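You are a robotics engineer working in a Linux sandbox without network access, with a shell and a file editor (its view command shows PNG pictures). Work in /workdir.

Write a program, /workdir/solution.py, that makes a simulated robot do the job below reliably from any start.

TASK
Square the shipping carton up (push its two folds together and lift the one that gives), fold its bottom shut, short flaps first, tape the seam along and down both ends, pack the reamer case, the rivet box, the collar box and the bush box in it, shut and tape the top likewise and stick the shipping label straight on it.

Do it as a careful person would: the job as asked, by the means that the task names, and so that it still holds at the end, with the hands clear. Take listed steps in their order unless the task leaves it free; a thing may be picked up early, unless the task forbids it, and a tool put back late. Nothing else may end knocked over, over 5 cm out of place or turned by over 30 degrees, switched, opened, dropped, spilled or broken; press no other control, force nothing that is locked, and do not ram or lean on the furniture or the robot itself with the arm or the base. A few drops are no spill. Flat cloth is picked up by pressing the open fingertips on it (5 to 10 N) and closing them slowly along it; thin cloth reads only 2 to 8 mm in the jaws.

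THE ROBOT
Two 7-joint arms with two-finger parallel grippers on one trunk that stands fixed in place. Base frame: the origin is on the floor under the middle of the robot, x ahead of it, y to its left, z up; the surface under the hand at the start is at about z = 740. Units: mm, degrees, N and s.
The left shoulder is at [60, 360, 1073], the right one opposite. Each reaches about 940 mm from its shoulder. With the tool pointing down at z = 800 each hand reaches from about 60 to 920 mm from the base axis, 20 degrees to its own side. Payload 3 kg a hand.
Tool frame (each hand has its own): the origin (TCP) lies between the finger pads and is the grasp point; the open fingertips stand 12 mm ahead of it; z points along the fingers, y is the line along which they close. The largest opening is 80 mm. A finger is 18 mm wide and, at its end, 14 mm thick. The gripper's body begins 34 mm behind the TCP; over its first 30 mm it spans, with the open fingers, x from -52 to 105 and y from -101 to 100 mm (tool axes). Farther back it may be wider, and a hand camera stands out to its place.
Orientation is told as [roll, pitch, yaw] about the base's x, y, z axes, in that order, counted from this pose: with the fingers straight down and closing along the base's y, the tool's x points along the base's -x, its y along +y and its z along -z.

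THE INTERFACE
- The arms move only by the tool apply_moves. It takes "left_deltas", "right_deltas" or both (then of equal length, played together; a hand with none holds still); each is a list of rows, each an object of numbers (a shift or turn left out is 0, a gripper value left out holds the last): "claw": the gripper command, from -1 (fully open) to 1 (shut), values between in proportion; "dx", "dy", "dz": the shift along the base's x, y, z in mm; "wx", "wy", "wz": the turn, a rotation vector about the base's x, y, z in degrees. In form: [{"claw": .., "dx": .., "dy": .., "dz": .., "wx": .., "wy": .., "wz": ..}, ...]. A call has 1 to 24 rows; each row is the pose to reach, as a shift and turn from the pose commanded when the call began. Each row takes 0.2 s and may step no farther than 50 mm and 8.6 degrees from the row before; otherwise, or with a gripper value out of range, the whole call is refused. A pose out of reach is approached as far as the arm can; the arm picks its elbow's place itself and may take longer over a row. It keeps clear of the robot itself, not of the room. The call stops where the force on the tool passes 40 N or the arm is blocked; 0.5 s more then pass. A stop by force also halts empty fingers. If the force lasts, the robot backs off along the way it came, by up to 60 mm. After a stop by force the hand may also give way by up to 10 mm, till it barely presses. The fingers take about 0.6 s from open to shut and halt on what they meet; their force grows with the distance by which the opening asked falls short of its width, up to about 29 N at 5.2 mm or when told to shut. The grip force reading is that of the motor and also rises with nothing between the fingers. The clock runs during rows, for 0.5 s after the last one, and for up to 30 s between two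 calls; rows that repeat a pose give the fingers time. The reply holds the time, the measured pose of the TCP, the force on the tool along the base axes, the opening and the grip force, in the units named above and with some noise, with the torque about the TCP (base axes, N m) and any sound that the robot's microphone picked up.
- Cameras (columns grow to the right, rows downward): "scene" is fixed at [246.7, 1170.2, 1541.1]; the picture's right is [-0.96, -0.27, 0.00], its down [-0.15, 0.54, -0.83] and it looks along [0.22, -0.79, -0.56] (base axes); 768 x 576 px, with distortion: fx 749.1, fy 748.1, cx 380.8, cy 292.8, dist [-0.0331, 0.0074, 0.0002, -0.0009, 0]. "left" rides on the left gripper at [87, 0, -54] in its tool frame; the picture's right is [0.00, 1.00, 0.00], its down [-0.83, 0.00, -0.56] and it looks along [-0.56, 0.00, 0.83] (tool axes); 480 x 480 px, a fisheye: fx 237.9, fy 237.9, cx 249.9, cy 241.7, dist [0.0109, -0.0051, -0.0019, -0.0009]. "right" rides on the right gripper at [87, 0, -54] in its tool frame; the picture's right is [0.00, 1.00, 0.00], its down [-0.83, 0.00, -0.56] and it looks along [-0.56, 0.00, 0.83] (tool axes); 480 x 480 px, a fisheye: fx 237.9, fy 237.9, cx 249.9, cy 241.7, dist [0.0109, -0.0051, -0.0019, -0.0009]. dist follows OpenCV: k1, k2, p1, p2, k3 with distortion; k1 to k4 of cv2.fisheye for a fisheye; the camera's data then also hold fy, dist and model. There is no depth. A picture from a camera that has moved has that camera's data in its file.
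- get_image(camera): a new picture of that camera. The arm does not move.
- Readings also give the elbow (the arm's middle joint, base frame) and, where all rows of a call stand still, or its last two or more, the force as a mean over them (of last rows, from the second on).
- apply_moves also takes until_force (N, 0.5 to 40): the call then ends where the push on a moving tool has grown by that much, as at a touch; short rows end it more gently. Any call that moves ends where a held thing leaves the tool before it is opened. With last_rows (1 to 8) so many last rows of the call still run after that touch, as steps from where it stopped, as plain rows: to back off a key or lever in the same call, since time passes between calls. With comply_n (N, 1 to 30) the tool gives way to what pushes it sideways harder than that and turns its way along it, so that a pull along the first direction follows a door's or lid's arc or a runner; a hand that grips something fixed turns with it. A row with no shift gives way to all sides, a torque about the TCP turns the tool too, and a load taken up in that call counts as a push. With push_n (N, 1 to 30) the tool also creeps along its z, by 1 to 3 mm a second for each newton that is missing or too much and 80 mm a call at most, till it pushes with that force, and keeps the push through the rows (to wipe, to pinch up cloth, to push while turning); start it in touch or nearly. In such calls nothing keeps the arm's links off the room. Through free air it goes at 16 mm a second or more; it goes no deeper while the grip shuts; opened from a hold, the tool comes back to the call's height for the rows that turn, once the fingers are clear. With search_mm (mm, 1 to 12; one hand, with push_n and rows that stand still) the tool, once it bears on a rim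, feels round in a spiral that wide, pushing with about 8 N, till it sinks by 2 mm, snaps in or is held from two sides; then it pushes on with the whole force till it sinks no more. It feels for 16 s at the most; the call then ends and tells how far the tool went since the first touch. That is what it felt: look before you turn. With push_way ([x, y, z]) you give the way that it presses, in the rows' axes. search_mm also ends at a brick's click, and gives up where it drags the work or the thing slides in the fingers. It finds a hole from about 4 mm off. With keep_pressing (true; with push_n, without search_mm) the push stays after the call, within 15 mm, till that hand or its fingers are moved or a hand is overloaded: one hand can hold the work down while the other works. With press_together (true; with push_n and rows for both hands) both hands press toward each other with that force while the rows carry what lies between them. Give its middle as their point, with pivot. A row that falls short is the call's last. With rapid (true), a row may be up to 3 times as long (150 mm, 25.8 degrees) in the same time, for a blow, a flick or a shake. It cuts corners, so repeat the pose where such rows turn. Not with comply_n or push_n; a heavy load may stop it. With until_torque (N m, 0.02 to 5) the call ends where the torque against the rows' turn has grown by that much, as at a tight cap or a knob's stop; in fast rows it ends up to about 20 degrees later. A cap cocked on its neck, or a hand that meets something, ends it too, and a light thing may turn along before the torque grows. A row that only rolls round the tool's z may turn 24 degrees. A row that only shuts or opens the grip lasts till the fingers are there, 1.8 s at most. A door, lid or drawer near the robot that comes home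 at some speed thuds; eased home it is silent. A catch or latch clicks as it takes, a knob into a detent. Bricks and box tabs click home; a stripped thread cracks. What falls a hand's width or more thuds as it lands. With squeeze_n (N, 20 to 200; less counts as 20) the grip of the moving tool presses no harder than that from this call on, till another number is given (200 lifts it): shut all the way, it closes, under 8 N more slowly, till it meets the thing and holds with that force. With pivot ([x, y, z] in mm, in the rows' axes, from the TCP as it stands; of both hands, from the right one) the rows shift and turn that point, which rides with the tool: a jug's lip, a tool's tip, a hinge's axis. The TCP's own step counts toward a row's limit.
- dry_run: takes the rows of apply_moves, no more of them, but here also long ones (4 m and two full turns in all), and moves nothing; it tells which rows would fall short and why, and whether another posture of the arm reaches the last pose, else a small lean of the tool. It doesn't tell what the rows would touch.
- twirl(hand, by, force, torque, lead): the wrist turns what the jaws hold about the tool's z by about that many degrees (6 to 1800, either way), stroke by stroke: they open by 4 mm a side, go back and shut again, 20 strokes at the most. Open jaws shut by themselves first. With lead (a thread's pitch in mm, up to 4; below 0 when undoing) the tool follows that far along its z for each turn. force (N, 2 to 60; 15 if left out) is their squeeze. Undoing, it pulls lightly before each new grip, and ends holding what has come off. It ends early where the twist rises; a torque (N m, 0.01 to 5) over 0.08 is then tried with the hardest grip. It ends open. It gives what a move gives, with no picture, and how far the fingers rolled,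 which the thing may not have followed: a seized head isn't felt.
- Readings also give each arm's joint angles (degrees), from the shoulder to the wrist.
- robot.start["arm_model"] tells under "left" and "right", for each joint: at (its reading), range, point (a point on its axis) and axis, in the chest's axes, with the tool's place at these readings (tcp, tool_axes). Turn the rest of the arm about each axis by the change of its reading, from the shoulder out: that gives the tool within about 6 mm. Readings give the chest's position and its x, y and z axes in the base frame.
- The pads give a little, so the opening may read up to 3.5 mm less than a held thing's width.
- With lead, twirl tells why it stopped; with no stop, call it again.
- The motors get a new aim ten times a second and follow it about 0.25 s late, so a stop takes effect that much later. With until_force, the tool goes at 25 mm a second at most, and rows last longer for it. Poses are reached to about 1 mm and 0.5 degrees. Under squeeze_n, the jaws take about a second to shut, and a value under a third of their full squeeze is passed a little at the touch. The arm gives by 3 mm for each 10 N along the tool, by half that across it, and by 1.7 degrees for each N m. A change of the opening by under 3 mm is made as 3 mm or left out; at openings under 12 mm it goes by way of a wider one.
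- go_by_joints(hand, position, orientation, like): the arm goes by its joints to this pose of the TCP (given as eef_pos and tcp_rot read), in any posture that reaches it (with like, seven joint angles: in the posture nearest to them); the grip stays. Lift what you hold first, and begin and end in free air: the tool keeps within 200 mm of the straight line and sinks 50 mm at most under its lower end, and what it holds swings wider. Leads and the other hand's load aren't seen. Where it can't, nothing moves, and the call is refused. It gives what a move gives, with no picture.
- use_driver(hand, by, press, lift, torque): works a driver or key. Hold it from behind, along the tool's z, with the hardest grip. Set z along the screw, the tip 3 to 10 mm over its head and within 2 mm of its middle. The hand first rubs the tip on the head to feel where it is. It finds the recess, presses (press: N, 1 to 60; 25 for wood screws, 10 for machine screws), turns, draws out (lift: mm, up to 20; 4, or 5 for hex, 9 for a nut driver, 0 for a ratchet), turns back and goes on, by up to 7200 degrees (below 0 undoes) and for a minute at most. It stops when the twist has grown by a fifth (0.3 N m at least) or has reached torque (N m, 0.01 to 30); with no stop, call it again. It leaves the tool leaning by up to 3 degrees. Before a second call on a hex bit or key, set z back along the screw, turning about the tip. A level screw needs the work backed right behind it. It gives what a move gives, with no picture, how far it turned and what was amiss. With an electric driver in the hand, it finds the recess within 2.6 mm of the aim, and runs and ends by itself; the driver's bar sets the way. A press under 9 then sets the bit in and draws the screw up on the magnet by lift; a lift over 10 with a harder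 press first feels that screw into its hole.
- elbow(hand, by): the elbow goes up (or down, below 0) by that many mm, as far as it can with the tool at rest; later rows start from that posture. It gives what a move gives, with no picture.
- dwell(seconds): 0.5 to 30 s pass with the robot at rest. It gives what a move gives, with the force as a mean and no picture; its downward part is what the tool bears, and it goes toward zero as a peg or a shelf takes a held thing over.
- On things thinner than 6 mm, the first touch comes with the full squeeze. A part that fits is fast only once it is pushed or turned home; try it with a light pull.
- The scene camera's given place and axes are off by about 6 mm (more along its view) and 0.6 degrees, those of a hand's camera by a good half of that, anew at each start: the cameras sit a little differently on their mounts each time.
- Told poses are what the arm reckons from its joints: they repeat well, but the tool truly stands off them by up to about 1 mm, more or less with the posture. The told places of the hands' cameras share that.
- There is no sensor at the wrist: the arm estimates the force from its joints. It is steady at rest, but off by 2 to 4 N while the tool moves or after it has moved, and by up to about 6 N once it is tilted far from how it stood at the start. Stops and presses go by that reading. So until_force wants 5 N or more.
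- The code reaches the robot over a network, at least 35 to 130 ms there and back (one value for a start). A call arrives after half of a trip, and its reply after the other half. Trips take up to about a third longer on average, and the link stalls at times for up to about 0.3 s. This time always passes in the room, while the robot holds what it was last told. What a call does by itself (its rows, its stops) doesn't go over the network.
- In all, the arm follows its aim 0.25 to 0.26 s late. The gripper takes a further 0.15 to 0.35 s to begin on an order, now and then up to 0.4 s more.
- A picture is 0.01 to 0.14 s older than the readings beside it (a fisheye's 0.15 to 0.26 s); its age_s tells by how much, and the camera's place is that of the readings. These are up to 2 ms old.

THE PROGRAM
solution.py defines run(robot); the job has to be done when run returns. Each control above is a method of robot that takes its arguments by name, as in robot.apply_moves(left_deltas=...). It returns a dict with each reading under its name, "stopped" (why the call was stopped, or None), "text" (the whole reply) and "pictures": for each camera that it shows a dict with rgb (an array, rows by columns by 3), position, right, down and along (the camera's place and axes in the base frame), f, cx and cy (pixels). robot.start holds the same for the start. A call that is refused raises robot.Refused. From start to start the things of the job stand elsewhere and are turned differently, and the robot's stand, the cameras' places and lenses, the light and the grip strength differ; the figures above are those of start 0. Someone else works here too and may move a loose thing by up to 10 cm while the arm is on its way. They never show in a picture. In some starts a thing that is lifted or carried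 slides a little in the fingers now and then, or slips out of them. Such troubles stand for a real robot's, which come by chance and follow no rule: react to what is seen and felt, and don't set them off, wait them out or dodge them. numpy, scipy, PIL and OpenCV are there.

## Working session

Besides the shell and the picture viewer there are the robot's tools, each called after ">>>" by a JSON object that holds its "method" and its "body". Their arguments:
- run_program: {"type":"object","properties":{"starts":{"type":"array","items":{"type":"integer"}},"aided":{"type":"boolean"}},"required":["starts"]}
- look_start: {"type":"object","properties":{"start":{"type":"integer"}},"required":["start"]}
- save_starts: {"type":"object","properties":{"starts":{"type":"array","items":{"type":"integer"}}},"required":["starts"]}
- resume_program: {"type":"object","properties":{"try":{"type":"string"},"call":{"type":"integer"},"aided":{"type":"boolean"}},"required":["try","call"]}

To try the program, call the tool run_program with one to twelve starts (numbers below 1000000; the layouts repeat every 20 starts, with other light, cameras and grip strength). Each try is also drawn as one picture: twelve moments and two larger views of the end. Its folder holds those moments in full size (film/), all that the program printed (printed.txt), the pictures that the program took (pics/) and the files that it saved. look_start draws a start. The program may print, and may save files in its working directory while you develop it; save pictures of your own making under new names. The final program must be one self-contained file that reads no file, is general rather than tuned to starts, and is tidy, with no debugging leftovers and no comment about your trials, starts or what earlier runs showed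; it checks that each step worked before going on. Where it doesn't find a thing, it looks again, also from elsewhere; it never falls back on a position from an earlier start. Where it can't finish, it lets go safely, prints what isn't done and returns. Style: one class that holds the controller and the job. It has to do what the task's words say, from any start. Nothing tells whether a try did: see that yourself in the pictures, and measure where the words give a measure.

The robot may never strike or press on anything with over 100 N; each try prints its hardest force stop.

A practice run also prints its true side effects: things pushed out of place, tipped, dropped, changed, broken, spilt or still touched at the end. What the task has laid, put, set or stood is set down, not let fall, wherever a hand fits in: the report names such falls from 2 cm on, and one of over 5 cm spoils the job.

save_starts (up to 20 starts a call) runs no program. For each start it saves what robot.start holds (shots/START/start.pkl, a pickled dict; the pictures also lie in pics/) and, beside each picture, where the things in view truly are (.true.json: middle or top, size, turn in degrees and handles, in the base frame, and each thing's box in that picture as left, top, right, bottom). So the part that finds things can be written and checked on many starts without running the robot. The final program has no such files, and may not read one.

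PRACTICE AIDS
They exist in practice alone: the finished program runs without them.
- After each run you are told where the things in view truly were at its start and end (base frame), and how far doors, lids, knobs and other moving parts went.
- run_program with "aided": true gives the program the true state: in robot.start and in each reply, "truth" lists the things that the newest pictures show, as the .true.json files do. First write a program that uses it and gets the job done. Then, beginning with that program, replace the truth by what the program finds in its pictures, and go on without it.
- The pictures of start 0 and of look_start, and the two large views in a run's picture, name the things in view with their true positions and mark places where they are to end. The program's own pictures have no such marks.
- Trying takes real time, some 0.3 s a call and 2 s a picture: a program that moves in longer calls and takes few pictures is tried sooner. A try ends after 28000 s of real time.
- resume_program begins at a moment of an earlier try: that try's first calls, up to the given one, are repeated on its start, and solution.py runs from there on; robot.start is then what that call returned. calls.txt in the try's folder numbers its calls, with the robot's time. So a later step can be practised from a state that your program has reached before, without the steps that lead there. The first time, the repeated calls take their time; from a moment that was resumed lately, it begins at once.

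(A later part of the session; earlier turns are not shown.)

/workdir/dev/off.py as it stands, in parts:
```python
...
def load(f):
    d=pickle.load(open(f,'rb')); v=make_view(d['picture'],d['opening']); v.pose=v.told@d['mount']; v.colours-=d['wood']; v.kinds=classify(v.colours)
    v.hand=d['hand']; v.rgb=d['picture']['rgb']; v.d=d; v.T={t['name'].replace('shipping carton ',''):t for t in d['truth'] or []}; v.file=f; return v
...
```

>>> {"method": "run_program", "body": {"starts": [317,303,304,305,308,311,315,316,318,319], "aided": true}}

```text
start 317: the program ran to its end; ended at 1193 s after 581 calls; force stops 0; side effects: none; picture: runs/103_start317/film.png
truly, at the start (base frame, mm): shipping carton middle [488.0, -132.0, 742.0], turned -110.0 degrees; reamer case middle [564.0, 84.0, 752.0], turned -72.0 degrees; shipping carton inside top [446.0, -117.0, 818.0], turned -110.0 degrees; rivet box middle [341.0, 49.0, 758.0], turned 167.0 degrees; collar box middle [389.0, 264.0, 758.0], turned -48.0 degrees; bush box middle [541.0, 223.0, 757.0], turned 17.0 degrees; shipping label middle [672.0, -452.0, 815.0], turned -80.0 degrees; shipping carton back top flap middle [522.0, -303.0, 751.0], turned to 0.0 degrees (shut 90.0, open 0.0); shipping carton back wall middle [438.0, -273.0, 751.0], turned to 178.0 degrees (shut 90.0, open 0.0); shipping carton back bottom flap middle [355.0, -243.0, 751.0], turned to 0.0 degrees (shut 90.0, open 0.0); red tape gun middle [392.0, -500.0, 769.0], turned 7.0 degrees; shipping carton front top flap middle [572.0, -162.0, 742.0], turned to 0.0 degrees (shut 90.0, open 0.0); shipping carton left top flap middle [579.0, -132.0, 748.0], turned to 0.0 degrees (shut 90.0, open 0.0); shipping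 carton left wall middle [499.0, -103.0, 748.0], turned to 2.0 degrees (shut 90.0, open 0.0); label feeder middle [698.0, -448.0, 777.0], turned -80.0 degrees; shipping carton front bottom flap middle [405.0, -102.0, 742.0], turned to 0.0 degrees (shut 90.0, open 0.0)
truly, at the end (base frame, mm): shipping carton middle [475.0, 151.0, 792.0], turned 0.0 degrees; shipping label middle [476.0, 112.0, 845.0], turned -90.0 degrees; red tray middle [551.0, 565.0, 757.0], turned -91.0 degrees; shipping carton front top flap middle [475.0, 113.0, 843.0], turned to 90.0 degrees (shut 90.0, open 0.0); green tray middle [342.0, 553.0, 757.0], turned -90.0 degrees; red tape gun middle [388.0, -497.0, 769.0], turned 8.0 degrees; shipping carton back top flap middle [479.0, 36.0, 843.0], turned to 89.8 degrees (shut 90.0, open 0.0); shipping carton back wall middle [479.0, -3.0, 792.0], turned to 91.9 degrees (shut 90.0, open 0.0); label feeder middle [698.0, -448.0, 777.0], turned -80.0 degrees; shipping carton left top flap middle [408.0, 76.0, 839.0], turned to 89.7 degrees (shut 90.0, open 0.0); shipping carton right top flap middle [546.0, 73.0, 839.0], turned to 89.7 degrees (shut 90.0, open 0.0); leaflet middle [739.0, -42.0, 873.0], turned -92.0 degrees; shipping carton front bottom flap middle [475.0, 113.0, 742.0], turned to 90.0 degrees (shut 90.0, open 0.0); shipping carton right wall middle [584.0, 74.0, 792.0], turned to 88.1 degrees (shut 90.0, open 0.0); shipping carton left wall middle [370.0, 75.0, 792.0], turned to 88.1 degrees (shut 90.0, open 0.0)
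truly, parts that move: shipping carton back top flap turns from 90 (shut) to 0 (open) degrees: 0 at the start, -89.1 to 90.3 on the way, 89.8 at the end; shipping carton back wall turns from 90 (shut) to 0 (open) degrees: 178 at the start, 45.4 to 178 on the way, 91.9 at the end; shipping carton back bottom flap turns from 90 (shut) to 0 (open) degrees: 0 at the start, -90.6 to 90.3 on the way, 90 at the end; shipping carton front top flap turns from 90 (shut) to 0 (open) degrees: 0 at the start, -89.8 to 90.3 on the way, 90 at the end; shipping carton left top flap turns from 90 (shut) to 0 (open) degrees: 0 at the start, -1.5 to 102.6 on the way, 89.7 at the end; shipping carton left wall turns from 90 (shut) to 0 (open) degrees: 2 at the start, 2 to 134.6 on the way, 88.1 at the end; shipping carton front bottom flap turns from 90 (shut) to 0 (open) degrees: 0 at the start, -90.2 to 90.3 on the way, 90 at the end; shipping carton left bottom flap turns from 90 (shut) to 0 (open) degrees: 0 at the start, 0 to 102 on the way, 89.7 at the end
Trouble: put under the flap on purpose
Trouble: put under the flap on purpose
Trouble: put under the flap on purpose
Trouble: put under the flap on purpose
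The carton is packed, taped and labelled.

start 303: the program ran to its end; ended at 1348 s after 653 calls; force stops 0; side effects: none; picture: runs/103_start303/film.png
truly, at the start (base frame, mm): shipping carton middle [402.0, 20.0, 742.0], turned -90.0 degrees; reamer case middle [592.0, 120.0, 752.0], turned 67.0 degrees; shipping carton inside top [357.0, 20.0, 818.0], turned -90.0 degrees; rivet box middle [389.0, 286.0, 758.0], turned -100.0 degrees; collar box middle [243.0, 345.0, 758.0], turned -82.0 degrees; bush box middle [592.0, 274.0, 757.0], turned 96.0 degrees; shipping label middle [627.0, -335.0, 815.0], turned -90.0 degrees; shipping carton back top flap middle [491.0, -130.0, 751.0], turned to 0.0 degrees (shut 90.0, open 0.0); shipping carton right top flap middle [487.0, -160.0, 744.0], turned to -0.0 degrees (shut 90.0, open 0.0); shipping carton back wall middle [402.0, -130.0, 751.0], turned to 178.0 degrees (shut 90.0, open 0.0); shipping carton right wall middle [402.0, -160.0, 744.0], turned to 2.0 degrees (shut 90.0, open 0.0); shipping carton front top flap middle [491.0, 20.0, 742.0], turned to 0.0 degrees (shut 90.0, open 0.0); shipping carton left top flap middle [487.0, 50.0, 748.0], turned to 0.0 degrees (shut 90.0, open 0.0); leaflet middle [781.0, 15.0, 873.0], turned -90.0 degrees; shipping carton left wall middle [402.0, 50.0, 748.0], turned to 2.0 degrees (shut 90.0, open 0.0); shipping carton back bottom flap middle [313.0, -130.0, 751.0], turned to 0.0 degrees (shut 90.0, open 0.0)
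truly, at the end (base frame, mm): shipping carton middle [525.0, 120.0, 792.0], turned -1.0 degrees; shipping label middle [527.0, 80.0, 845.0], turned -91.0 degrees; red tape gun middle [408.0, -426.0, 769.0], turned 0.0 degrees; label feeder middle [653.0, -335.0, 777.0], turned -90.0 degrees; shipping carton front top flap middle [524.0, 82.0, 843.0], turned to 90.1 degrees (shut 90.0, open 0.0); shipping carton back top flap middle [526.0, 4.0, 843.0], turned to 89.9 degrees (shut 90.0, open 0.0); shipping carton back wall middle [525.0, -34.0, 792.0], turned to 91.7 degrees (shut 90.0, open 0.0); shipping carton left top flap middle [456.0, 46.0, 839.0], turned to 89.8 degrees (shut 90.0, open 0.0); red tray middle [547.0, 650.0, 757.0], turned -90.0 degrees; shipping carton right top flap middle [594.0, 40.0, 839.0], turned to 89.8 degrees (shut 90.0, open 0.0); shipping carton left wall middle [418.0, 46.0, 792.0], turned to 88.3 degrees (shut 90.0, open 0.0); green tray middle [342.0, 653.0, 757.0], turned -90.0 degrees
truly, parts that move: shipping carton back top flap turns from 90 (shut) to 0 (open) degrees: 0 at the start, -87.6 to 90.2 on the way, 89.9 at the end; shipping carton right top flap turns from 90 (shut) to 0 (open) degrees: -0 at the start, -0 to 97.8 on the way, 89.8 at the end; shipping carton back wall turns from 90 (shut) to 0 (open) degrees: 178 at the start, 45.4 to 178 on the way, 91.7 at the end; shipping carton right wall turns from 90 (shut) to 0 (open) degrees: 2 at the start, 2 to 134.6 on the way, 88.3 at the end; shipping carton front top flap turns from 90 (shut) to 0 (open) degrees: 0 at the start, -88.7 to 90.2 on the way, 90.1 at the end; shipping carton left top flap turns from 90 (shut) to 0 (open) degrees: 0 at the start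, -1.3 to 101.2 on the way, 89.8 at the end; shipping carton left wall turns from 90 (shut) to 0 (open) degrees: 2 at the start, 2 to 134.6 on the way, 88.3 at the end; shipping carton back bottom flap turns from 90 (shut) to 0 (open) degrees: 0 at the start, -90 to 90.3 on the way, 90 at the end
Trouble: put under the flap on purpose
Trouble: put under the flap on purpose
Trouble: put under the flap on purpose
Trouble: there is no room to grasp the reamer case
Trouble: there is no room to grasp the reamer case
Trouble: put under the flap on purpose
The carton is packed, taped and labelled.

start 304: the program ran to its end; ended at 1397 s after 668 calls; force stops 2, the hardest at 40 N; side effects: none; picture: runs/103_start304/film.png
truly, at the start (base frame, mm): shipping carton middle [429.0, -42.0, 742.0], turned -76.0 degrees; reamer case middle [604.0, 289.0, 752.0], turned -170.0 degrees; shipping carton inside top [386.0, -53.0, 818.0], turned -76.0 degrees; rivet box middle [383.0, 137.0, 758.0], turned 111.0 degrees; collar box middle [507.0, 164.0, 758.0], turned -145.0 degrees; bush box middle [408.0, 261.0, 757.0], turned 104.0 degrees; shipping label middle [696.0, -331.0, 815.0], turned -95.0 degrees; shipping carton back top flap middle [552.0, -165.0, 751.0], turned to 0.0 degrees (shut 90.0, open 0.0); label feeder middle [721.0, -333.0, 777.0], turned -95.0 degrees; shipping carton back wall middle [466.0, -187.0, 751.0], turned to 178.0 degrees (shut 90.0, open 0.0); shipping carton back bottom flap middle [380.0, -209.0, 751.0], turned to 0.0 degrees (shut 90.0, open 0.0); red tape gun middle [517.0, -523.0, 769.0], turned -8.0 degrees; shipping carton front top flap middle [515.0, -20.0, 742.0], turned to 0.0 degrees (shut 90.0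, open 0.0); shipping carton left top flap middle [504.0, 8.0, 748.0], turned to 0.0 degrees (shut 90.0, open 0.0); leaflet middle [799.0, -10.0, 873.0], turned -91.0 degrees; shipping carton left wall middle [422.0, -13.0, 748.0], turned to 2.0 degrees (shut 90.0, open 0.0)
truly, at the end (base frame, mm): shipping carton middle [540.0, 102.0, 792.0], turned -2.0 degrees; shipping label middle [543.0, 62.0, 845.0], turned -90.0 degrees; shipping carton back top flap middle [542.0, -14.0, 843.0], turned to 89.6 degrees (shut 90.0, open 0.0); shipping carton back wall middle [540.0, -52.0, 792.0], turned to 92.5 degrees (shut 90.0, open 0.0); red tape gun middle [514.0, -521.0, 769.0], turned -8.0 degrees; label feeder middle [722.0, -333.0, 777.0], turned -95.0 degrees; shipping carton left top flap middle [472.0, 30.0, 839.0], turned to 89.7 degrees (shut 90.0, open 0.0); shipping carton front top flap middle [539.0, 64.0, 843.0], turned to 90.0 degrees (shut 90.0, open 0.0); shipping carton right top flap middle [609.0, 21.0, 839.0], turned to 89.7 degrees (shut 90.0, open 0.0); red tray middle [647.0, 600.0, 757.0], turned -90.0 degrees; shipping carton left wall middle [434.0, 30.0, 792.0], turned to 87.5 degrees (shut 90.0, open 0.0); shipping carton right wall middle [647.0, 20.0, 792.0], turned to 87.5 degrees (shut 90.0, open 0.0)
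truly, parts that move: shipping carton back top flap turns from 90 (shut) to 0 (open) degrees: 0 at the start, -88.7 to 90.1 on the way, 89.6 at the end; shipping carton back wall turns from 90 (shut) to 0 (open) degrees: 178 at the start, 45.1 to 178 on the way, 92.5 at the end; shipping carton back bottom flap turns from 90 (shut) to 0 (open) degrees: 0 at the start, -89.8 to 90.3 on the way, 90 at the end; shipping carton front top flap turns from 90 (shut) to 0 (open) degrees: 0 at the start, -89 to 90.1 on the way, 90 at the end; shipping carton left top flap turns from 90 (shut) to 0 (open) degrees: 0 at the start, -1.6 to 101.1 on the way, 89.7 at the end; shipping carton left wall turns from 90 (shut) to 0 (open) degrees: 2 at the start, 2 to 134.9 on the way, 87.5 at the end; shipping carton front bottom flap turns from 90 (shut) to 0 (open) degrees: 0 at the start, -89 to 90.3 on the way, 90 at the end; shipping carton left bottom flap turns from 90 (shut) to 0 (open) degrees: 0 at the start, 0 to 100.9 on the way, 89.7 at the end
Trouble: put under the flap on purpose
Trouble: put under the flap on purpose
Trouble: put under the flap on purpose
Trouble: put under the flap on purpose
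Trouble: the tape gun has slid in the fingers
The carton is packed, taped and labelled.

start 305: the program ran to its end; ended at 1173 s after 561 calls; force stops 0; side effects: none; picture: runs/103_start305/film.png
truly, at the start (base frame, mm): shipping carton middle [549.0, -183.0, 742.0], turned -81.0 degrees; reamer case middle [434.0, 62.0, 752.0], turned 56.0 degrees; shipping carton inside top [505.0, -189.0, 818.0], turned -81.0 degrees; rivet box middle [572.0, -14.0, 758.0], turned 167.0 degrees; collar box middle [620.0, 143.0, 758.0], turned 136.0 degrees; bush box middle [455.0, 328.0, 757.0], turned 78.0 degrees; shipping label middle [818.0, -415.0, 815.0], turned -89.0 degrees; shipping carton back wall middle [572.0, -331.0, 751.0], turned to 178.0 degrees (shut 90.0, open 0.0); shipping carton back bottom flap middle [484.0, -344.0, 751.0], turned to 0.0 degrees (shut 90.0, open 0.0); shipping carton right wall middle [577.0, -361.0, 744.0], turned to 2.0 degrees (shut 90.0, open 0.0); shipping carton right bottom flap middle [493.0, -373.0, 744.0], turned to -0.0 degrees (shut 90.0, open 0.0); shipping carton back top flap middle [660.0, -317.0, 751.0], turned to 0.0 degrees (shut 90.0, open 0.0); shipping carton left wall middle [545.0, -153.0, 748.0], turned to 2.0 degrees (shut 90.0, open 0.0); shipping carton front bottom flap middle [462.0, -196.0, 742.0], turned to 0.0 degrees (shut 90.0, open 0.0); shipping carton left bottom flap middle [461.0, -166.0, 748.0], turned to 0.0 degrees (shut 90.0, open 0.0); shipping carton right top flap middle [661.0, -348.0, 744.0], turned to -0.0 degrees (shut 90.0, open 0.0)
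truly, at the end (base frame, mm): shipping carton middle [557.0, 81.0, 792.0], turned 0.0 degrees; shipping label middle [559.0, 40.0, 845.0], turned -90.0 degrees; red tape gun middle [574.0, -497.0, 769.0], turned -14.0 degrees; shipping carton front top flap middle [557.0, 43.0, 843.0], turned to 90.0 degrees (shut 90.0, open 0.0); green tray middle [492.0, 553.0, 757.0], turned -90.0 degrees; shipping carton back top flap middle [563.0, -35.0, 843.0], turned to 89.7 degrees (shut 90.0, open 0.0); shipping carton back wall middle [563.0, -73.0, 792.0], turned to 92.4 degrees (shut 90.0, open 0.0); shipping carton left top flap middle [491.0, 6.0, 839.0], turned to 89.7 degrees (shut 90.0, open 0.0); shipping carton right top flap middle [629.0, 2.0, 839.0], turned to 89.7 degrees (shut 90.0, open 0.0); shipping carton left wall middle [453.0, 4.0, 792.0], turned to 87.6 degrees (shut 90.0, open 0.0); red tray middle [697.0, 550.0, 757.0], turned -90.0 degrees
truly, parts that move: shipping carton back wall turns from 90 (shut) to 0 (open) degrees: 178 at the start, 45.4 to 178 on the way, 92.4 at the end; shipping carton back bottom flap turns from 90 (shut) to 0 (open) degrees: 0 at the start, -89.5 to 90.3 on the way, 90 at the end; shipping carton right wall turns from 90 (shut) to 0 (open) degrees: 2 at the start, 2 to 134.6 on the way, 87.6 at the end; shipping carton right bottom flap turns from 90 (shut) to 0 (open) degrees: -0 at the start, -0 to 102.5 on the way, 89.7 at the end; shipping carton back top flap turns from 90 (shut) to 0 (open) degrees: 0 at the start, -89 to 90.1 on the way, 89.7 at the end; shipping carton left wall turns from 90 (shut) to 0 (open) degrees: 2 at the start, 2 to 134.6 on the way, 87.6 at the end; shipping carton front bottom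 flap turns from 90 (shut) to 0 (open) degrees: 0 at the start, -90.1 to 90.3 on the way, 90.1 at the end; shipping carton left bottom flap turns from 90 (shut) to 0 (open) degrees: 0 at the start, 0 to 101.8 on the way, 89.7 at the end
Trouble: put under the flap on purpose
Trouble: put under the flap on purpose
Trouble: put under the flap on purpose
Trouble: put under the flap on purpose
The carton is packed, taped and labelled.

start 308: the program ran to its end; ended at 1382 s after 683 calls; force stops 2, the hardest at 40 N; side effects: none; picture: runs/103_start308/film.png
truly, at the start (base frame, mm): shipping carton middle [409.0, -21.0, 742.0], turned -1.0 degrees; reamer case middle [549.0, 213.0, 752.0], turned 46.0 degrees; shipping carton inside top [408.0, -66.0, 818.0], turned -1.0 degrees; rivet box middle [367.0, 171.0, 758.0], turned 75.0 degrees; collar box middle [485.0, 438.0, 758.0], turned -164.0 degrees; bush box middle [439.0, 277.0, 757.0], turned -52.0 degrees; shipping label middle [677.0, -275.0, 815.0], turned -101.0 degrees; shipping carton back bottom flap middle [556.0, -113.0, 751.0], turned to 0.0 degrees (shut 90.0, open 0.0); shipping carton right bottom flap middle [587.0, -110.0, 744.0], turned to -0.0 degrees (shut 90.0, open 0.0); shipping carton back top flap middle [561.0, 64.0, 751.0], turned to 0.0 degrees (shut 90.0, open 0.0); label feeder middle [702.0, -280.0, 777.0], turned -101.0 degrees; shipping carton right top flap middle [591.0, 60.0, 744.0], turned to -0.0 degrees (shut 90.0, open 0.0); leaflet middle [780.0, 52.0, 873.0], turned -88.0 degrees; shipping carton back wall middle [558.0, -25.0, 751.0], turned to 178.0 degrees (shut 90.0, open 0.0); shipping carton front bottom flap middle [407.0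, -110.0, 742.0], turned to 0.0 degrees (shut 90.0, open 0.0); shipping carton left bottom flap middle [377.0, -105.0, 748.0], turned to 0.0 degrees (shut 90.0, open 0.0)
truly, at the end (base frame, mm): shipping carton middle [512.0, 186.0, 792.0], turned 6.0 degrees; shipping label middle [517.0, 145.0, 845.0], turned -83.0 degrees; red tape gun middle [437.0, -385.0, 769.0], turned 13.0 degrees; label feeder middle [702.0, -280.0, 777.0], turned -101.0 degrees; shipping carton front top flap middle [516.0, 148.0, 843.0], turned to 90.2 degrees (shut 90.0, open 0.0); shipping carton back top flap middle [528.0, 72.0, 843.0], turned to 89.9 degrees (shut 90.0, open 0.0); shipping carton back wall middle [532.0, 34.0, 792.0], turned to 91.4 degrees (shut 90.0, open 0.0); shipping carton left top flap middle [453.0, 103.0, 839.0], turned to 89.9 degrees (shut 90.0, open 0.0); red tray middle [547.0, 700.0, 757.0], turned -90.0 degrees; shipping carton right top flap middle [590.0, 117.0, 839.0], turned to 89.9 degrees (shut 90.0, open 0.0); green tray middle [342.0, 703.0, 757.0], turned -90.0 degrees; shipping carton left wall middle [416.0, 98.0, 792.0], turned to 88.6 degrees (shut 90.0, open 0.0); shipping carton back bottom flap middle [528.0, 72.0, 742.0], turned to 90.0 degrees (shut 90.0, open 0.0); shipping carton right wall middle [628.0, 122.0, 792.0], turned to 88.6 degrees (shut 90.0, open 0.0)
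truly, parts that move: shipping carton back bottom flap turns from 90 (shut) to 0 (open) degrees: 0 at the start, -89.8 to 90.3 on the way, 90 at the end; shipping carton right bottom flap turns from 90 (shut) to 0 (open) degrees: -0 at the start, -0.1 to 104.4 on the way, 89.7 at the end; shipping carton back top flap turns from 90 (shut) to 0 (open) degrees: 0 at the start, -88.6 to 90.3 on the way, 89.9 at the end; shipping carton right top flap turns from 90 (shut) to 0 (open) degrees: -0 at the start, -0 to 98.3 on the way, 89.9 at the end; shipping carton back wall turns from 90 (shut) to 0 (open) degrees: 178 at the start, 45 to 178 on the way, 91.4 at the end; shipping carton front bottom flap turns from 90 (shut) to 0 (open) degrees: 0 at the start, -90.3 to 90.3 on the way, 90.1 at the end; shipping carton left bottom flap turns from 90 (shut) to 0 (open) degrees: 0 at the start, 0 to 100.6 on the way, 89.8 at the end; shipping carton front top flap turns from 90 (shut) to 0 (open) degrees: 0 at the start, -89.8 to 90.3 on the way, 90.2 at the end
Trouble: stopped in row 2 (left hand): the force on the tool passed its limit at 40 N (the readings are from after the stop)
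Trouble: stopped in row 8 (left hand): the held thing left the tool
Trouble: put under the flap on purpose
Trouble: stopped in row 4 (left hand): the held thing left the tool
Trouble: put under the flap on purpose
Trouble: stopped in row 2 (left hand): the force on the tool passed its limit at 40 N (the readings are from after the stop)
Trouble: stopped in row 5 (left hand): the held thing left the tool
The carton is packed, taped and labelled.

start 311: the program ran to its end; ended at 1283 s after 612 calls; force stops 0; side effects: none; picture: runs/103_start311/film.png
truly, at the start (base frame, mm): shipping carton middle [616.0, -34.0, 742.0], turned -63.0 degrees; reamer case middle [616.0, 282.0, 752.0], turned -1.0 degrees; shipping carton inside top [577.0, -54.0, 818.0], turned -63.0 degrees; rivet box middle [434.0, 351.0, 758.0], turned -25.0 degrees; collar box middle [737.0, 242.0, 758.0], turned 79.0 degrees; bush box middle [646.0, 155.0, 757.0], turned -19.0 degrees; shipping label middle [801.0, -379.0, 815.0], turned -80.0 degrees; shipping carton front bottom flap middle [537.0, -74.0, 742.0], turned to 0.0 degrees (shut 90.0, open 0.0); shipping carton left bottom flap middle [527.0, -46.0, 748.0], turned to 0.0 degrees (shut 90.0, open 0.0); shipping carton back bottom flap middle [606.0, -207.0, 751.0], turned to 0.0 degrees (shut 90.0, open 0.0); shipping carton left wall middle [603.0, -7.0, 748.0], turned to 2.0 degrees (shut 90.0, open 0.0); shipping carton back wall middle [685.0, -167.0, 751.0], turned to 178.0 degrees (shut 90.0, open 0.0); shipping carton left top flap middle [678.0, 32.0, 748.0], turned to 0.0 degrees (shut 90.0, open 0.0); shipping carton front top flap middle [695.0, 7.0, 742.0], turned to 0.0 degrees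 (shut 90.0, open 0.0); shipping carton back top flap middle [764.0, -126.0, 751.0], turned to -0.0 degrees (shut 90.0, open 0.0)
truly, at the end (base frame, mm): shipping carton middle [559.0, 66.0, 792.0], turned -1.0 degrees; shipping label middle [559.0, 27.0, 845.0], turned -89.0 degrees; red tape gun middle [549.0, -506.0, 769.0], turned -12.0 degrees; shipping carton back top flap middle [559.0, -49.0, 843.0], turned to 89.6 degrees (shut 90.0, open 0.0); shipping carton back wall middle [559.0, -87.0, 792.0], turned to 90.8 degrees (shut 90.0, open 0.0); shipping carton front top flap middle [558.0, 28.0, 843.0], turned to 90.0 degrees (shut 90.0, open 0.0); shipping carton left top flap middle [490.0, -9.0, 839.0], turned to 89.7 degrees (shut 90.0, open 0.0); green tray middle [492.0, 603.0, 757.0], turned -90.0 degrees; shipping carton right top flap middle [627.0, -12.0, 839.0], turned to 89.7 degrees (shut 90.0, open 0.0); shipping carton left wall middle [452.0, -9.0, 792.0], turned to 89.2 degrees (shut 90.0, open 0.0)
truly, parts that move: shipping carton front bottom flap turns from 90 (shut) to 0 (open) degrees: 0 at the start, -89.7 to 90.3 on the way, 90 at the end; shipping carton left bottom flap turns from 90 (shut) to 0 (open) degrees: 0 at the start, 0 to 101.1 on the way, 89.7 at the end; shipping carton back bottom flap turns from 90 (shut) to 0 (open) degrees: 0 at the start, -90.2 to 90.3 on the way, 90 at the end; shipping carton left wall turns from 90 (shut) to 0 (open) degrees: 2 at the start, 2 to 135 on the way, 89.2 at the end; shipping carton back wall turns from 90 (shut) to 0 (open) degrees: 178 at the start, 45 to 178 on the way, 90.8 at the end; shipping carton left top flap turns from 90 (shut) to 0 (open) degrees: 0 at the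 start, -1.2 to 100.6 on the way, 89.7 at the end; shipping carton front top flap turns from 90 (shut) to 0 (open) degrees: 0 at the start, -88.3 to 90 on the way, 90 at the end; shipping carton back top flap turns from 90 (shut) to 0 (open) degrees: -0 at the start, -88.4 to 90 on the way, 89.6 at the end
Trouble: put under the flap on purpose
Trouble: put under the flap on purpose
Trouble: put under the flap on purpose
Trouble: put under the flap on purpose
The carton is packed, taped and labelled.

start 315: the program ran to its end; ended at 1162 s after 569 calls; force stops 3, the hardest at 40 N; side effects: none; picture: runs/103_start315/film.png
truly, at the start (base frame, mm): shipping carton middle [402.0, 20.0, 742.0], turned -90.0 degrees; reamer case middle [606.0, 31.0, 752.0], turned -27.0 degrees; shipping carton inside top [357.0, 20.0, 818.0], turned -90.0 degrees; rivet box middle [355.0, 185.0, 758.0], turned -12.0 degrees; collar box middle [431.0, 399.0, 758.0], turned -66.0 degrees; bush box middle [553.0, 153.0, 757.0], turned 5.0 degrees; shipping label middle [627.0, -335.0, 815.0], turned -90.0 degrees; label feeder middle [653.0, -335.0, 777.0], turned -90.0 degrees; shipping carton back top flap middle [491.0, -130.0, 751.0], turned to 0.0 degrees (shut 90.0, open 0.0); shipping carton back wall middle [402.0, -130.0, 751.0], turned to 178.0 degrees (shut 90.0, open 0.0); red tape gun middle [411.0, -425.0, 769.0], turned 0.0 degrees; leaflet middle [781.0, 15.0, 873.0], turned -90.0 degrees; shipping carton front top flap middle [491.0, 20.0, 742.0], turned to 0.0 degrees (shut 90.0, open 0.0); shipping carton back bottom flap middle [313.0, -130.0, 751.0], turned to 0.0 degrees (shut 90.0, open 0.0); shipping carton left top flap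 middle [487.0, 50.0, 748.0], turned to 0.0 degrees (shut 90.0, open 0.0); shipping carton left wall middle [402.0, 50.0, 748.0], turned to 2.0 degrees (shut 90.0, open 0.0)
truly, at the end (base frame, mm): shipping carton middle [526.0, 112.0, 792.0], turned 0.0 degrees; shipping label middle [527.0, 73.0, 845.0], turned -90.0 degrees; red tape gun middle [408.0, -426.0, 769.0], turned 0.0 degrees; label feeder middle [653.0, -335.0, 777.0], turned -90.0 degrees; shipping carton back top flap middle [528.0, -3.0, 843.0], turned to 89.8 degrees (shut 90.0, open 0.0); shipping carton back wall middle [528.0, -41.0, 792.0], turned to 90.6 degrees (shut 90.0, open 0.0); shipping carton front top flap middle [526.0, 74.0, 843.0], turned to 90.0 degrees (shut 90.0, open 0.0); shipping carton left top flap middle [458.0, 35.0, 839.0], turned to 89.7 degrees (shut 90.0, open 0.0); shipping carton right top flap middle [596.0, 36.0, 839.0], turned to 89.7 degrees (shut 90.0, open 0.0); red tray middle [547.0, 650.0, 757.0], turned -90.0 degrees; shipping carton left wall middle [420.0, 35.0, 792.0], turned to 89.4 degrees (shut 90.0, open 0.0); green tray middle [342.0, 653.0, 757.0], turned -90.0 degrees
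truly, parts that move: shipping carton back top flap turns from 90 (shut) to 0 (open) degrees: 0 at the start, -89.1 to 90.1 on the way, 89.8 at the end; shipping carton back wall turns from 90 (shut) to 0 (open) degrees: 178 at the start, 45.2 to 178 on the way, 90.6 at the end; shipping carton front top flap turns from 90 (shut) to 0 (open) degrees: 0 at the start, -89.7 to 90.1 on the way, 90 at the end; shipping carton back bottom flap turns from 90 (shut) to 0 (open) degrees: 0 at the start, -90.5 to 90.3 on the way, 90 at the end; shipping carton left top flap turns from 90 (shut) to 0 (open) degrees: 0 at the start, 0 to 101.8 on the way, 89.7 at the end; shipping carton left wall turns from 90 (shut) to 0 (open) degrees: 2 at the start, 2 to 134.8 on the way, 89.4 at the end; shipping carton left bottom flap turns from 90 (shut) to 0 (open) degrees: 0 at the start, 0 to 102.6 on the way, 89.7 at the end; shipping carton right top flap turns from 90 (shut) to 0 (open) degrees: -0 at the start, -0 to 100.3 on the way, 89.7 at the end
Trouble: stopped in row 2 (left hand): the force on the tool passed its limit at 40 N (the readings are from after the stop)
Trouble: put under the flap on purpose
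Trouble: stopped in row 2 (left hand): the force on the tool passed its limit at 40 N (the readings are from after the stop)
Trouble: stopped in row 4 (left hand): the held thing left the tool
Trouble: stopped in row 2 (left hand): the force on the tool passed its limit at 40 N (the readings are from after the stop)
The carton is packed, taped and labelled.

start 316: the program ran to its end; ended at 1497 s after 745 calls; force stops 0; side effects: none; picture: runs/103_start316/film.png
truly, at the start (base frame, mm): shipping carton middle [502.0, -30.0, 742.0], turned -90.0 degrees; reamer case middle [722.0, -3.0, 752.0], turned -104.0 degrees; shipping carton inside top [457.0, -30.0, 818.0], turned -90.0 degrees; rivet box middle [564.0, 312.0, 758.0], turned -18.0 degrees; collar box middle [654.0, 226.0, 758.0], turned -5.0 degrees; bush box middle [416.0, 327.0, 757.0], turned -97.0 degrees; shipping label middle [727.0, -385.0, 815.0], turned -90.0 degrees; shipping carton back top flap middle [591.0, -180.0, 751.0], turned to 0.0 degrees (shut 90.0, open 0.0); shipping carton right top flap middle [587.0, -210.0, 744.0], turned to -0.0 degrees (shut 90.0, open 0.0); shipping carton back wall middle [502.0, -180.0, 751.0], turned to 178.0 degrees (shut 90.0, open 0.0); shipping carton right wall middle [502.0, -210.0, 744.0], turned to 2.0 degrees (shut 90.0, open 0.0); shipping carton front top flap middle [591.0, -30.0, 742.0], turned to 0.0 degrees (shut 90.0, open 0.0); shipping carton left top flap middle [587.0, 0.0, 748.0], turned to 0.0 degrees (shut 90.0, open 0.0); label feeder middle [753.0, -385.0, 777.0], turned -90.0 degrees; leaflet middle [881.0, -35.0, 873.0], turned -90.0 degrees; shipping carton back bottom flap middle [413.0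, -180.0, 751.0], turned to 0.0 degrees (shut 90.0, open 0.0)
truly, at the end (base frame, mm): shipping carton middle [558.0, 77.0, 792.0], turned 0.0 degrees; shipping label middle [561.0, 37.0, 845.0], turned -89.0 degrees; red tape gun middle [512.0, -472.0, 769.0], turned 0.0 degrees; shipping carton front top flap middle [558.0, 39.0, 843.0], turned to 90.0 degrees (shut 90.0, open 0.0); shipping carton back top flap middle [564.0, -39.0, 843.0], turned to 89.8 degrees (shut 90.0, open 0.0); shipping carton back wall middle [563.0, -77.0, 792.0], turned to 92.3 degrees (shut 90.0, open 0.0); label feeder middle [753.0, -385.0, 777.0], turned -90.0 degrees; shipping carton left top flap middle [492.0, 2.0, 839.0], turned to 89.7 degrees (shut 90.0, open 0.0); green tray middle [442.0, 603.0, 757.0], turned -90.0 degrees; shipping carton right top flap middle [629.0, -2.0, 839.0], turned to 89.7 degrees (shut 90.0, open 0.0); shipping carton left wall middle [454.0, 0.0, 792.0], turned to 87.7 degrees (shut 90.0, open 0.0); red tray middle [647.0, 600.0, 757.0], turned -90.0 degrees
truly, parts that move: shipping carton back top flap turns from 90 (shut) to 0 (open) degrees: 0 at the start, -88.4 to 90.1 on the way, 89.8 at the end; shipping carton right top flap turns from 90 (shut) to 0 (open) degrees: -0 at the start, -0.1 to 98.5 on the way, 89.7 at the end; shipping carton back wall turns from 90 (shut) to 0 (open) degrees: 178 at the start, 45 to 178 on the way, 92.3 at the end; shipping carton right wall turns from 90 (shut) to 0 (open) degrees: 2 at the start, 2 to 135 on the way, 87.7 at the end; shipping carton front top flap turns from 90 (shut) to 0 (open) degrees: 0 at the start, -89.4 to 90.1 on the way, 90 at the end; shipping carton left top flap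 turns from 90 (shut) to 0 (open) degrees: 0 at the start, -0.4 to 98.9 on the way, 89.7 at the end; shipping carton back bottom flap turns from 90 (shut) to 0 (open) degrees: 0 at the start, -89.4 to 90.3 on the way, 90 at the end; shipping carton right bottom flap turns from 90 (shut) to 0 (open) degrees: -0 at the start, -0 to 102.2 on the way, 89.7 at the end
Trouble: the fingers missed the rivet box
Trouble: stopped in row 8 (left hand): the held thing left the tool
Trouble: put under the flap on purpose
Trouble: stopped in row 6 (left hand): the held thing left the tool
Trouble: put under the flap on purpose
Trouble: stopped in row 3 (left hand): the held thing left the tool
Trouble: put under the flap on purpose
The carton is packed, taped and labelled.

start 318: the program ran to its end; ended at 1301 s after 611 calls; force stops 0; side effects: none; picture: runs/103_start318/film.png
truly, at the start (base frame, mm): shipping carton middle [414.0, -50.0, 742.0], turned -104.0 degrees; reamer case middle [625.0, -40.0, 752.0], turned -93.0 degrees; shipping carton inside top [371.0, -39.0, 818.0], turned -104.0 degrees; rivet box middle [544.0, 151.0, 758.0], turned -99.0 degrees; collar box middle [365.0, 202.0, 758.0], turned 81.0 degrees; bush box middle [469.0, 248.0, 757.0], turned -94.0 degrees; shipping label middle [646.0, -398.0, 815.0], turned -59.0 degrees; shipping carton back top flap middle [464.0, -217.0, 751.0], turned to 0.0 degrees (shut 90.0, open 0.0); shipping carton back wall middle [378.0, -195.0, 751.0], turned to 178.0 degrees (shut 90.0, open 0.0); red tape gun middle [391.0, -455.0, 769.0], turned -4.0 degrees; label feeder middle [669.0, -385.0, 777.0], turned -59.0 degrees; shipping carton front top flap middle [500.0, -71.0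, 742.0], turned to 0.0 degrees (shut 90.0, open 0.0); shipping carton back bottom flap middle [292.0, -174.0, 751.0], turned to 0.0 degrees (shut 90.0, open 0.0); shipping carton left top flap middle [504.0, -41.0, 748.0], turned to 0.0 degrees (shut 90.0, open 0.0); shipping carton left wall middle [421.0, -20.0, 748.0], turned to 2.0 degrees (shut 90.0, open 0.0); shipping carton left bottom flap middle [339.0, 0.0, 748.0], turned to 0.0 degrees (shut 90.0, open 0.0)
truly, at the end (base frame, mm): shipping carton middle [529.0, 97.0, 792.0], turned 0.0 degrees; shipping label middle [529.0, 57.0, 845.0], turned -90.0 degrees; red tape gun middle [387.0, -455.0, 769.0], turned -3.0 degrees; label feeder middle [669.0, -385.0, 777.0], turned -59.0 degrees; shipping carton back top flap middle [531.0, -19.0, 843.0], turned to 89.7 degrees (shut 90.0, open 0.0); shipping carton back wall middle [531.0, -57.0, 792.0], turned to 90.9 degrees (shut 90.0, open 0.0); shipping carton front top flap middle [529.0, 59.0, 843.0], turned to 90.0 degrees (shut 90.0, open 0.0); red tray middle [547.0, 600.0, 757.0], turned -90.0 degrees; shipping carton left top flap middle [461.0, 21.0, 839.0], turned to 89.7 degrees (shut 90.0, open 0.0); shipping carton right top flap middle [599.0, 19.0, 839.0], turned to 89.7 degrees (shut 90.0, open 0.0); shipping carton left wall middle [423.0, 20.0, 792.0], turned to 89.1 degrees (shut 90.0, open 0.0)
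truly, parts that move: shipping carton back top flap turns from 90 (shut) to 0 (open) degrees: 0 at the start, -89.3 to 90.1 on the way, 89.7 at the end; shipping carton back wall turns from 90 (shut) to 0 (open) degrees: 178 at the start, 45 to 178 on the way, 90.9 at the end; shipping carton front top flap turns from 90 (shut) to 0 (open) degrees: 0 at the start, -89.3 to 90.1 on the way, 90 at the end; shipping carton back bottom flap turns from 90 (shut) to 0 (open) degrees: 0 at the start, -89.9 to 90.3 on the way, 90 at the end; shipping carton left top flap turns from 90 (shut) to 0 (open) degrees: 0 at the start, 0 to 101.5 on the way, 89.7 at the end; shipping carton left wall turns from 90 (shut) to 0 (open) degrees: 2 at the start, 2 to 135 on the way, 89.1 at the end; shipping carton left bottom flap turns from 90 (shut) to 0 (open) degrees: 0 at the start, 0 to 101 on the way, 89.7 at the end; shipping carton front bottom flap turns from 90 (shut) to 0 (open) degrees: 0 at the start, -89.8 to 90.3 on the way, 90.1 at the end
Trouble: put under the flap on purpose
Trouble: put under the flap on purpose
Trouble: put under the flap on purpose
Trouble: put under the flap on purpose
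The carton is packed, taped and labelled.

start 319: the program ran to its end; ended at 1185 s after 554 calls; force stops 1, the hardest at 40 N; side effects: none; picture: runs/103_start319/film.png
truly, at the start (base frame, mm): shipping carton middle [424.0, 18.0, 742.0], turned -74.0 degrees; reamer case middle [582.0, 239.0, 752.0], turned -124.0 degrees; shipping carton inside top [381.0, 6.0, 818.0], turned -74.0 degrees; rivet box middle [332.0, 197.0, 758.0], turned -38.0 degrees; collar box middle [526.0, 371.0, 758.0], turned -50.0 degrees; bush box middle [339.0, 395.0, 757.0], turned 139.0 degrees; shipping label middle [698.0, -368.0, 815.0], turned -98.0 degrees; shipping carton back top flap middle [550.0, -102.0, 751.0], turned to 0.0 degrees (shut 90.0, open 0.0); leaflet middle [800.0, 27.0, 873.0], turned -98.0 degrees; shipping carton back wall middle [464.0, -126.0, 751.0], turned to 178.0 degrees (shut 90.0, open 0.0); label feeder middle [724.0, -372.0, 777.0], turned -98.0 degrees; shipping carton front top flap middle [509.0, 42.0, 742.0], turned to 0.0 degrees (shut 90.0, open 0.0); shipping carton back bottom flap middle [379.0, -150.0, 751.0], turned to 0.0 degrees (shut 90.0, open 0.0); shipping carton left top flap middle [498.0, 70.0, 748.0], turned to 0.0 degrees (shut 90.0, open 0.0); red tape gun middle [442.0, -398.0, 769.0], turned -5.0 degrees; shipping carton left wall middle [416.0, 47.0, 748.0], turned to 2.0 degrees (shut 90.0, open 0.0)
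truly, at the end (base frame, mm): shipping carton middle [520.0, 121.0, 792.0], turned 0.0 degrees; shipping label middle [514.0, 81.0, 845.0], turned -90.0 degrees; red tape gun middle [439.0, -396.0, 769.0], turned -4.0 degrees; shipping carton front top flap middle [520.0, 83.0, 843.0], turned to 90.0 degrees (shut 90.0, open 0.0); shipping carton back top flap middle [521.0, 5.0, 843.0], turned to 89.7 degrees (shut 90.0, open 0.0); shipping carton back wall middle [520.0, -33.0, 792.0], turned to 90.5 degrees (shut 90.0, open 0.0); label feeder middle [724.0, -372.0, 777.0], turned -98.0 degrees; shipping carton left top flap middle [451.0, 44.0, 839.0], turned to 89.7 degrees (shut 90.0, open 0.0); shipping carton right top flap middle [589.0, 44.0, 839.0], turned to 89.7 degrees (shut 90.0, open 0.0); green tray middle [392.0, 653.0, 757.0], turned -90.0 degrees; red tray middle [597.0, 650.0, 757.0], turned -90.0 degrees; shipping carton left wall middle [413.0, 44.0, 792.0], turned to 89.5 degrees (shut 90.0, open 0.0)
truly, parts that move: shipping carton back top flap turns from 90 (shut) to 0 (open) degrees: 0 at the start, -88.3 to 90.1 on the way, 89.7 at the end; shipping carton back wall turns from 90 (shut) to 0 (open) degrees: 178 at the start, 45.4 to 178 on the way, 90.5 at the end; shipping carton front top flap turns from 90 (shut) to 0 (open) degrees: 0 at the start, -88.5 to 90.1 on the way, 90 at the end; shipping carton back bottom flap turns from 90 (shut) to 0 (open) degrees: 0 at the start, -89.7 to 90.3 on the way, 90 at the end; shipping carton left top flap turns from 90 (shut) to 0 (open) degrees: 0 at the start, 0 to 101.8 on the way, 89.7 at the end; shipping carton left wall turns from 90 (shut) to 0 (open) degrees: 2 at the start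, 2 to 134.6 on the way, 89.5 at the end; shipping carton left bottom flap turns from 90 (shut) to 0 (open) degrees: 0 at the start, 0 to 101.5 on the way, 89.7 at the end; shipping carton right wall turns from 90 (shut) to 0 (open) degrees: 2 at the start, 2 to 90.3 on the way, 89.5 at the end
Trouble: stopped in row 2 (left hand): the force on the tool passed its limit at 40 N (the readings are from after the stop)
Trouble: put under the flap on purpose
Trouble: put under the flap on purpose
Trouble: put under the flap on purpose
The carton is packed, taped and labelled.
```

```bash
cd /workdir; grep -h "passed its limit" runs/103_*/log.txt | grep '^#' | cut -c1-150; for d in runs/103_*; do echo $d $(grep PATTERN $d/log.txt); grep -E "UNDER|DRAG" $d/log.txt | sed 's/^ *//; s/ box//; s/ case//' | awk '/^UNDER/{printf "\n   %s |", $0; next}{$1="";$2="";printf "%s", $0}' | tr -s ' '; echo; done
```

```text
#534 t=1110.0 return_gun R [ 457 -532  794] [ 2  2 -9] F[ 1  1 -3] M[0.08, 0.07, 0.16] o22g44 Q[-13  17  -8 148  13  18 -25] stopped in row 21 (right 
#539 t=1122.6 return_gun R [ 476 -535  793] [ 2  2 -9] F[-1  0  1] M[-0.06, 0.14, 0.14] o22g43 Q[ -7  19 -14 144  18  20 -27] stopped in row 21 (right
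#234 t=503.0 under L [529 443 791] [  0 -25 -85] F[-3  2  3] M[-0.31, -0.11, 0.23] o20 Q[ 103  -43 -126  136  -23   28  -92] stopped in row 2 (left ha
#476 t=962.1 under L [430 404 772] [  0 -25 -80] F[ 0  1 -1] M[-0.22, -0.14, 0.06] o20 Q[  91  -43 -126  154  -49   16  -70] stopped in row 2 (left ha
#226 t=480.3 under L [531 360 771] [  0 -25 -91] F[-2  0  2] M[0.19, 0.1, 0.18] o20 Q[  13   27  -16  134   60   38 -146] stopped in row 2 (left hand)
#342 t=705.1 under L [533 352 772] [  0 -25 -89] F[-2  1 -2] M[-0.11, -0.02, 0.19] o20 Q[   4   26   -6  134   56   33 -142] stopped in row 2 (left ha
#404 t=815.1 under L [524 352 771] [  0 -25 -89] F[-1 -4  0] M[0.44, 0.02, 0.1] o20 Q[  23   28  -24  135   66   40 -148] stopped in row 2 (left hand)
#199 t=450.7 under L [562 371 791] [  0 -25 -90] F[-4 -2  6] M[0.3, -0.09, 0.19] o20 Q[   2   26   -8  129   49   39 -138] stopped in row 2 (left hand
runs/103_start303 PATTERN 1

 UNDER fling bush [ 1. 189. -36.] -2.0 0 |
 UNDER fling collar [-29. 174. -35.] 178.0 0 | [25. 43.3 0. ]
 UNDER fling reamer [-53. 178. -41.] -167.0 0 | [ 65. 112.6 0. ]
 UNDER fling rivet [ 22. 199. -35.] -2.0 0 | [45. 77.9 0. ]
runs/103_start304 PATTERN 2

 UNDER push bush [ 41. 108. -36.] -92.0 0 | [-33.6 125.6 0. ]
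 UNDER fling collar [ -1. 219. -35.] 132.0 180 |
 UNDER push reamer [-39. 98. -41.] 176.0 0 | [ 0. 130. 0.]
 UNDER push rivet [-66. 141. -35.] 177.0 0 | [ 0. 130. 0.]
runs/103_start305 PATTERN 1

 UNDER fling bush [ 1. 206. -36.] 178.0 0 |
 UNDER fling collar [-31. 180. -35.] 179.0 0 |
 UNDER fling reamer [ 3. 181. -41.] -176.0 0 | [ 0. 90. 0.]
 UNDER fling rivet [ 26. 193. -35.] 179.0 0 | [45. 77.9 0. ]
runs/103_start308 PATTERN 2

 UNDER fling collar [ -1. 248. -35.] -175.0 180 |
 UNDER push collar [-39. 97. -28.] -174.0 90 | [-33.6 125.6 0. ] [-23.3 86.9 0. ]
runs/103_start311 PATTERN 2

 UNDER push bush [ 42. 108. -36.] 90.0 0 | [ 0. 130. 0.]
 UNDER fling collar [ -3. 147. -35.] -2.0 0 | [23.3 86.9 0. ]
 UNDER push reamer [-36. 97. -41.] -1.0 0 | [ 0. 130. 0.]
 UNDER push rivet [-58. 142. -35.] 0.0 0 | [ 0. 130. 0.]
runs/103_start315 PATTERN 0

 UNDER push collar [-45. 104. -35.] 179.0 0 | [ 0. 130. 0.]
runs/103_start316 PATTERN 0

 UNDER push bush [ 1. 101. -36.] 179.0 0 | [ 0. 130. 0.]
 UNDER push bush [-44. 101. -36.] 0.0 0 | [-33.6 125.6 0. ]
 UNDER push reamer [ 1. 98. -41.] 1.0 0 | [ 0. 130. 0.] [-12.9 48.3 0. ]
runs/103_start317 PATTERN 1

 UNDER fling bush [ 1. 201. -36.] 179.0 0 |
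 UNDER fling collar [-32. 163. -35.] 0.0 0 | [ 0. 50. 0.]
 UNDER fling reamer [ -1. 179. -41.] -1.0 0 | [23.3 86.9 0. ]
 UNDER fling rivet [ 24. 183. -35.] 179.0 0 | [23.3 86.9 0. ]
runs/103_start318 PATTERN 2

 UNDER push bush [ 41. 107. -36.] 90.0 0 | [ 0. 130. 0.]
 UNDER fling collar [ -0. 109. -35.] 1.0 0 | [ 33.6 125.6 0. ]
 UNDER push reamer [-40. 99. -41.] -1.0 0 | [ 0. 130. 0.] [35.4 35.4 0. ]
 UNDER push rivet [-64. 142. -35.] 1.0 0 | [ 0. 130. 0.]
runs/103_start319 PATTERN 2

 UNDER fling collar [ -1. 111. -35.] 180.0 0 | [ 0. 90. 0.]
 UNDER push reamer [-42. 99. -41.] 0.0 0 | [ 0. 130. 0.]
 UNDER push rivet [-60. 142. -35.] -1.0 0 | [ 0. 130. 0.]
```

```bash
cd /workdir; awk '/^#527 /,/^#546 /' runs/103_start304/log.txt | cut -c1-190; sed -n '/def gun_lift/,/def shift_gun/p;/def beside_carton/,/def gun_droop/p' solution.py; echo; awk '/UNDER fling reamer/,/DRAG/' runs/103_start303/log.txt | grep -E "SEEN|MISHAP|NOT|DRAG" | cut -c1-150 | head -24
```

```text
    def gun_lift(self):
        """How far a fallen gun must be lifted to clear all on its way."""
        return 100 if self.gun[1, 3] < self.carton[1, 3] - 150 else self.foot + 135

    def release_gun(self, pose, gun):
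        self.move(right=shift(0, 0, -1) @ pose, mm=4, hold=1, until_force=12)
        self.release("right", 34)
        self.move(right=shift(0, 0, 150) @ pose)
        self.gun = gun

    def shift_gun(self, x, way, top, lean):
    def beside_carton(self, hold=GUN_HOLD):
        """Tool pose that holds the gun upright beside the carton, its roller on the table."""
        return self.gun_pose(hold, 0, -160, 11 - self.foot, 10)

    def gun_way(self, gun, x):
        """Tool poses that swing the gun, held at x, from lying to beside the carton, low over all below."""
        held = tool((x, 0, 0), -Z, -X)
        lying, upright = gun @ held, self.beside_carton() @ shift(GUN_GRIP - x, 0, 0)
        shape = np.concatenate([rim(GUN_OUTLINE + height * Z, 4) for height in (-29, 29)])
        way = [shift(0, 0, 14) @ lying]
        for share in np.linspace(0, 1, 18):
            pose = frame(blend(lying, upright, share ** 2)[:3, 3], blend(lying, upright, share)[:3, :3])
            points = place(pose @ np.linalg.inv(held), shape)
            off_feeder = (np.abs(place(np.linalg.inv(self.label), points)[:, :2] - (15, 0)) - (72, 61)).max(1)
            floor = TABLE + 14 + 78 * ramp(-off_feeder, -30, -10)
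            way.append(shift(0, 0, (floor - points[:, 2]).max()) @ pose)
        return way

    def gun_grip(self):
        return held_at(*self.look("right"), self.pose("right"))

    def return_gun(self, x=GUN_GRIP):
        """Swing the gun, held at x, back into its place, or into the open if it has slid far in the fingers."""
        x = min(x, self.gun_grip()[0])
        goal = self.gun_home if x > 30 else self.open_place([tool((x, 0, 0), -Z, -X)])
        way = self.gun_way(goal, x)
        at_carton = self.aim["right"][1, 3] > way[-1][1, 3] + 40
        self.travel(right=way[-1], height=at_carton * (way[-1][2, 3] + self.foot + 110))
        self.move(right=way[::-1], mm=45, deg=8.4)
        self.release_gun(shift(0, 0, -14) @ way[0], goal)

    def gun_droop(self, lying):

MISHAP put under the flap on purpose 
    SEEN reamer case [473.5 217.5 764. ] 12.4 fit [0.35] err [ 0.5 -1.5] -0.6 tilt 0
    SEEN reamer case [402.1 187.  865. ] -78.9 fit [0.4] err [-70.9 -32. ] 88.1 tilt 0
    SEEN reamer case [472.9 216.2 764. ] 13.0 fit [0.71] err [-0.1 -2.8] 0.0 tilt 0
    SEEN rivet box [388.3 284.6 776. ] 80.0 fit nb moved 0 err [-0.7 -1.4] 0.0 tilt 0
    SEEN reamer case [403.1 187.9 865. ] -87.4 fit [0.41] err [-69.9 -31.1] 79.6 tilt 0
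    SEEN reamer case [473.7 217.4 764. ] 12.4 fit [0.59] err [ 0.7 -1.6] -0.6 tilt 0
    SEEN reamer case [402.9 187.4 865. ] -86.0 fit [0.41] err [-70.1 -31.6] 81.0 tilt 0
    SEEN reamer case [473.7 217.4 764. ] 12.4 fit [0.58] err [ 0.7 -1.6] -0.6 tilt 0
MISHAP there is no room to grasp the reamer case 
    SEEN reamer case [472.6 216.8 764. ] 13.4 fit [0.35, 0.42] err [-0.4 -2.2] 0.4 tilt 0
    SEEN reamer case [401.8 187.4 865. ] -77.3 fit [0.4] err [-71.2 -31.6] 89.7 tilt 0
    SEEN reamer case [473.5 217.8 764. ] 12.4 fit [0.58] err [ 0.5 -1.2] -0.6 tilt 0
    SEEN reamer case [403.2 187.4 865. ] -86.0 fit [0.4] err [-69.8 -31.6] 81.0 tilt 0
    SEEN reamer case [473.2 216.3 764. ] 13.0 fit [0.64] err [ 0.2 -2.7] 0.0 tilt 0
    SEEN rivet box [388.3 285.  776. ] 79.4 fit nb moved 0 err [-0.7 -1. ] -0.6 tilt 0
    SEEN reamer case [403.2 186.8 865. ] -86.6 fit [0.4] err [-69.8 -32.2] 80.4 tilt 0
    SEEN reamer case [473.2 217.6 764. ] 12.4 fit [0.6] err [ 0.2 -1.4] -0.6 tilt 0
MISHAP there is no room to grasp the reamer case 
    SEEN reamer case [472.3 216.3 764. ] 12.4 fit [0.35] err [-0.7 -2.7] -0.6 tilt 0
    SEEN reamer case [473.5 219.6 764. ] 11.0 fit [0.3] err [0.5 0.6] -2.0 tilt 0
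    DRAG reamer case [ 65.  112.6   0. ]
```

```bash
cd /workdir/dev; python3 - <<'E'
import glob,pickle
last=None
for f in sorted(glob.glob('/workdir/runs/103_start317/v_*.pkl')):
    d=pickle.load(open(f,'rb'))
    for t in d['truth'] or []:
        if t['name']=='red tray':
            if t['centre']!=last: print(f.split('/')[-1],t['centre'],t.get('size'),'prev seen',prev if last else '')
            last=t['centre']; prev=f.split('/')[-1]
E
```

```text
v_012_make_room_left.pkl [547.0, 550.0, 757.0] [175.0, 175.0, 35.0] prev seen 
v_394_hover_left.pkl [551.0, 565.0, 757.0] [175.0, 175.0, 35.0] prev seen v_382_set_aside_left.pkl
```

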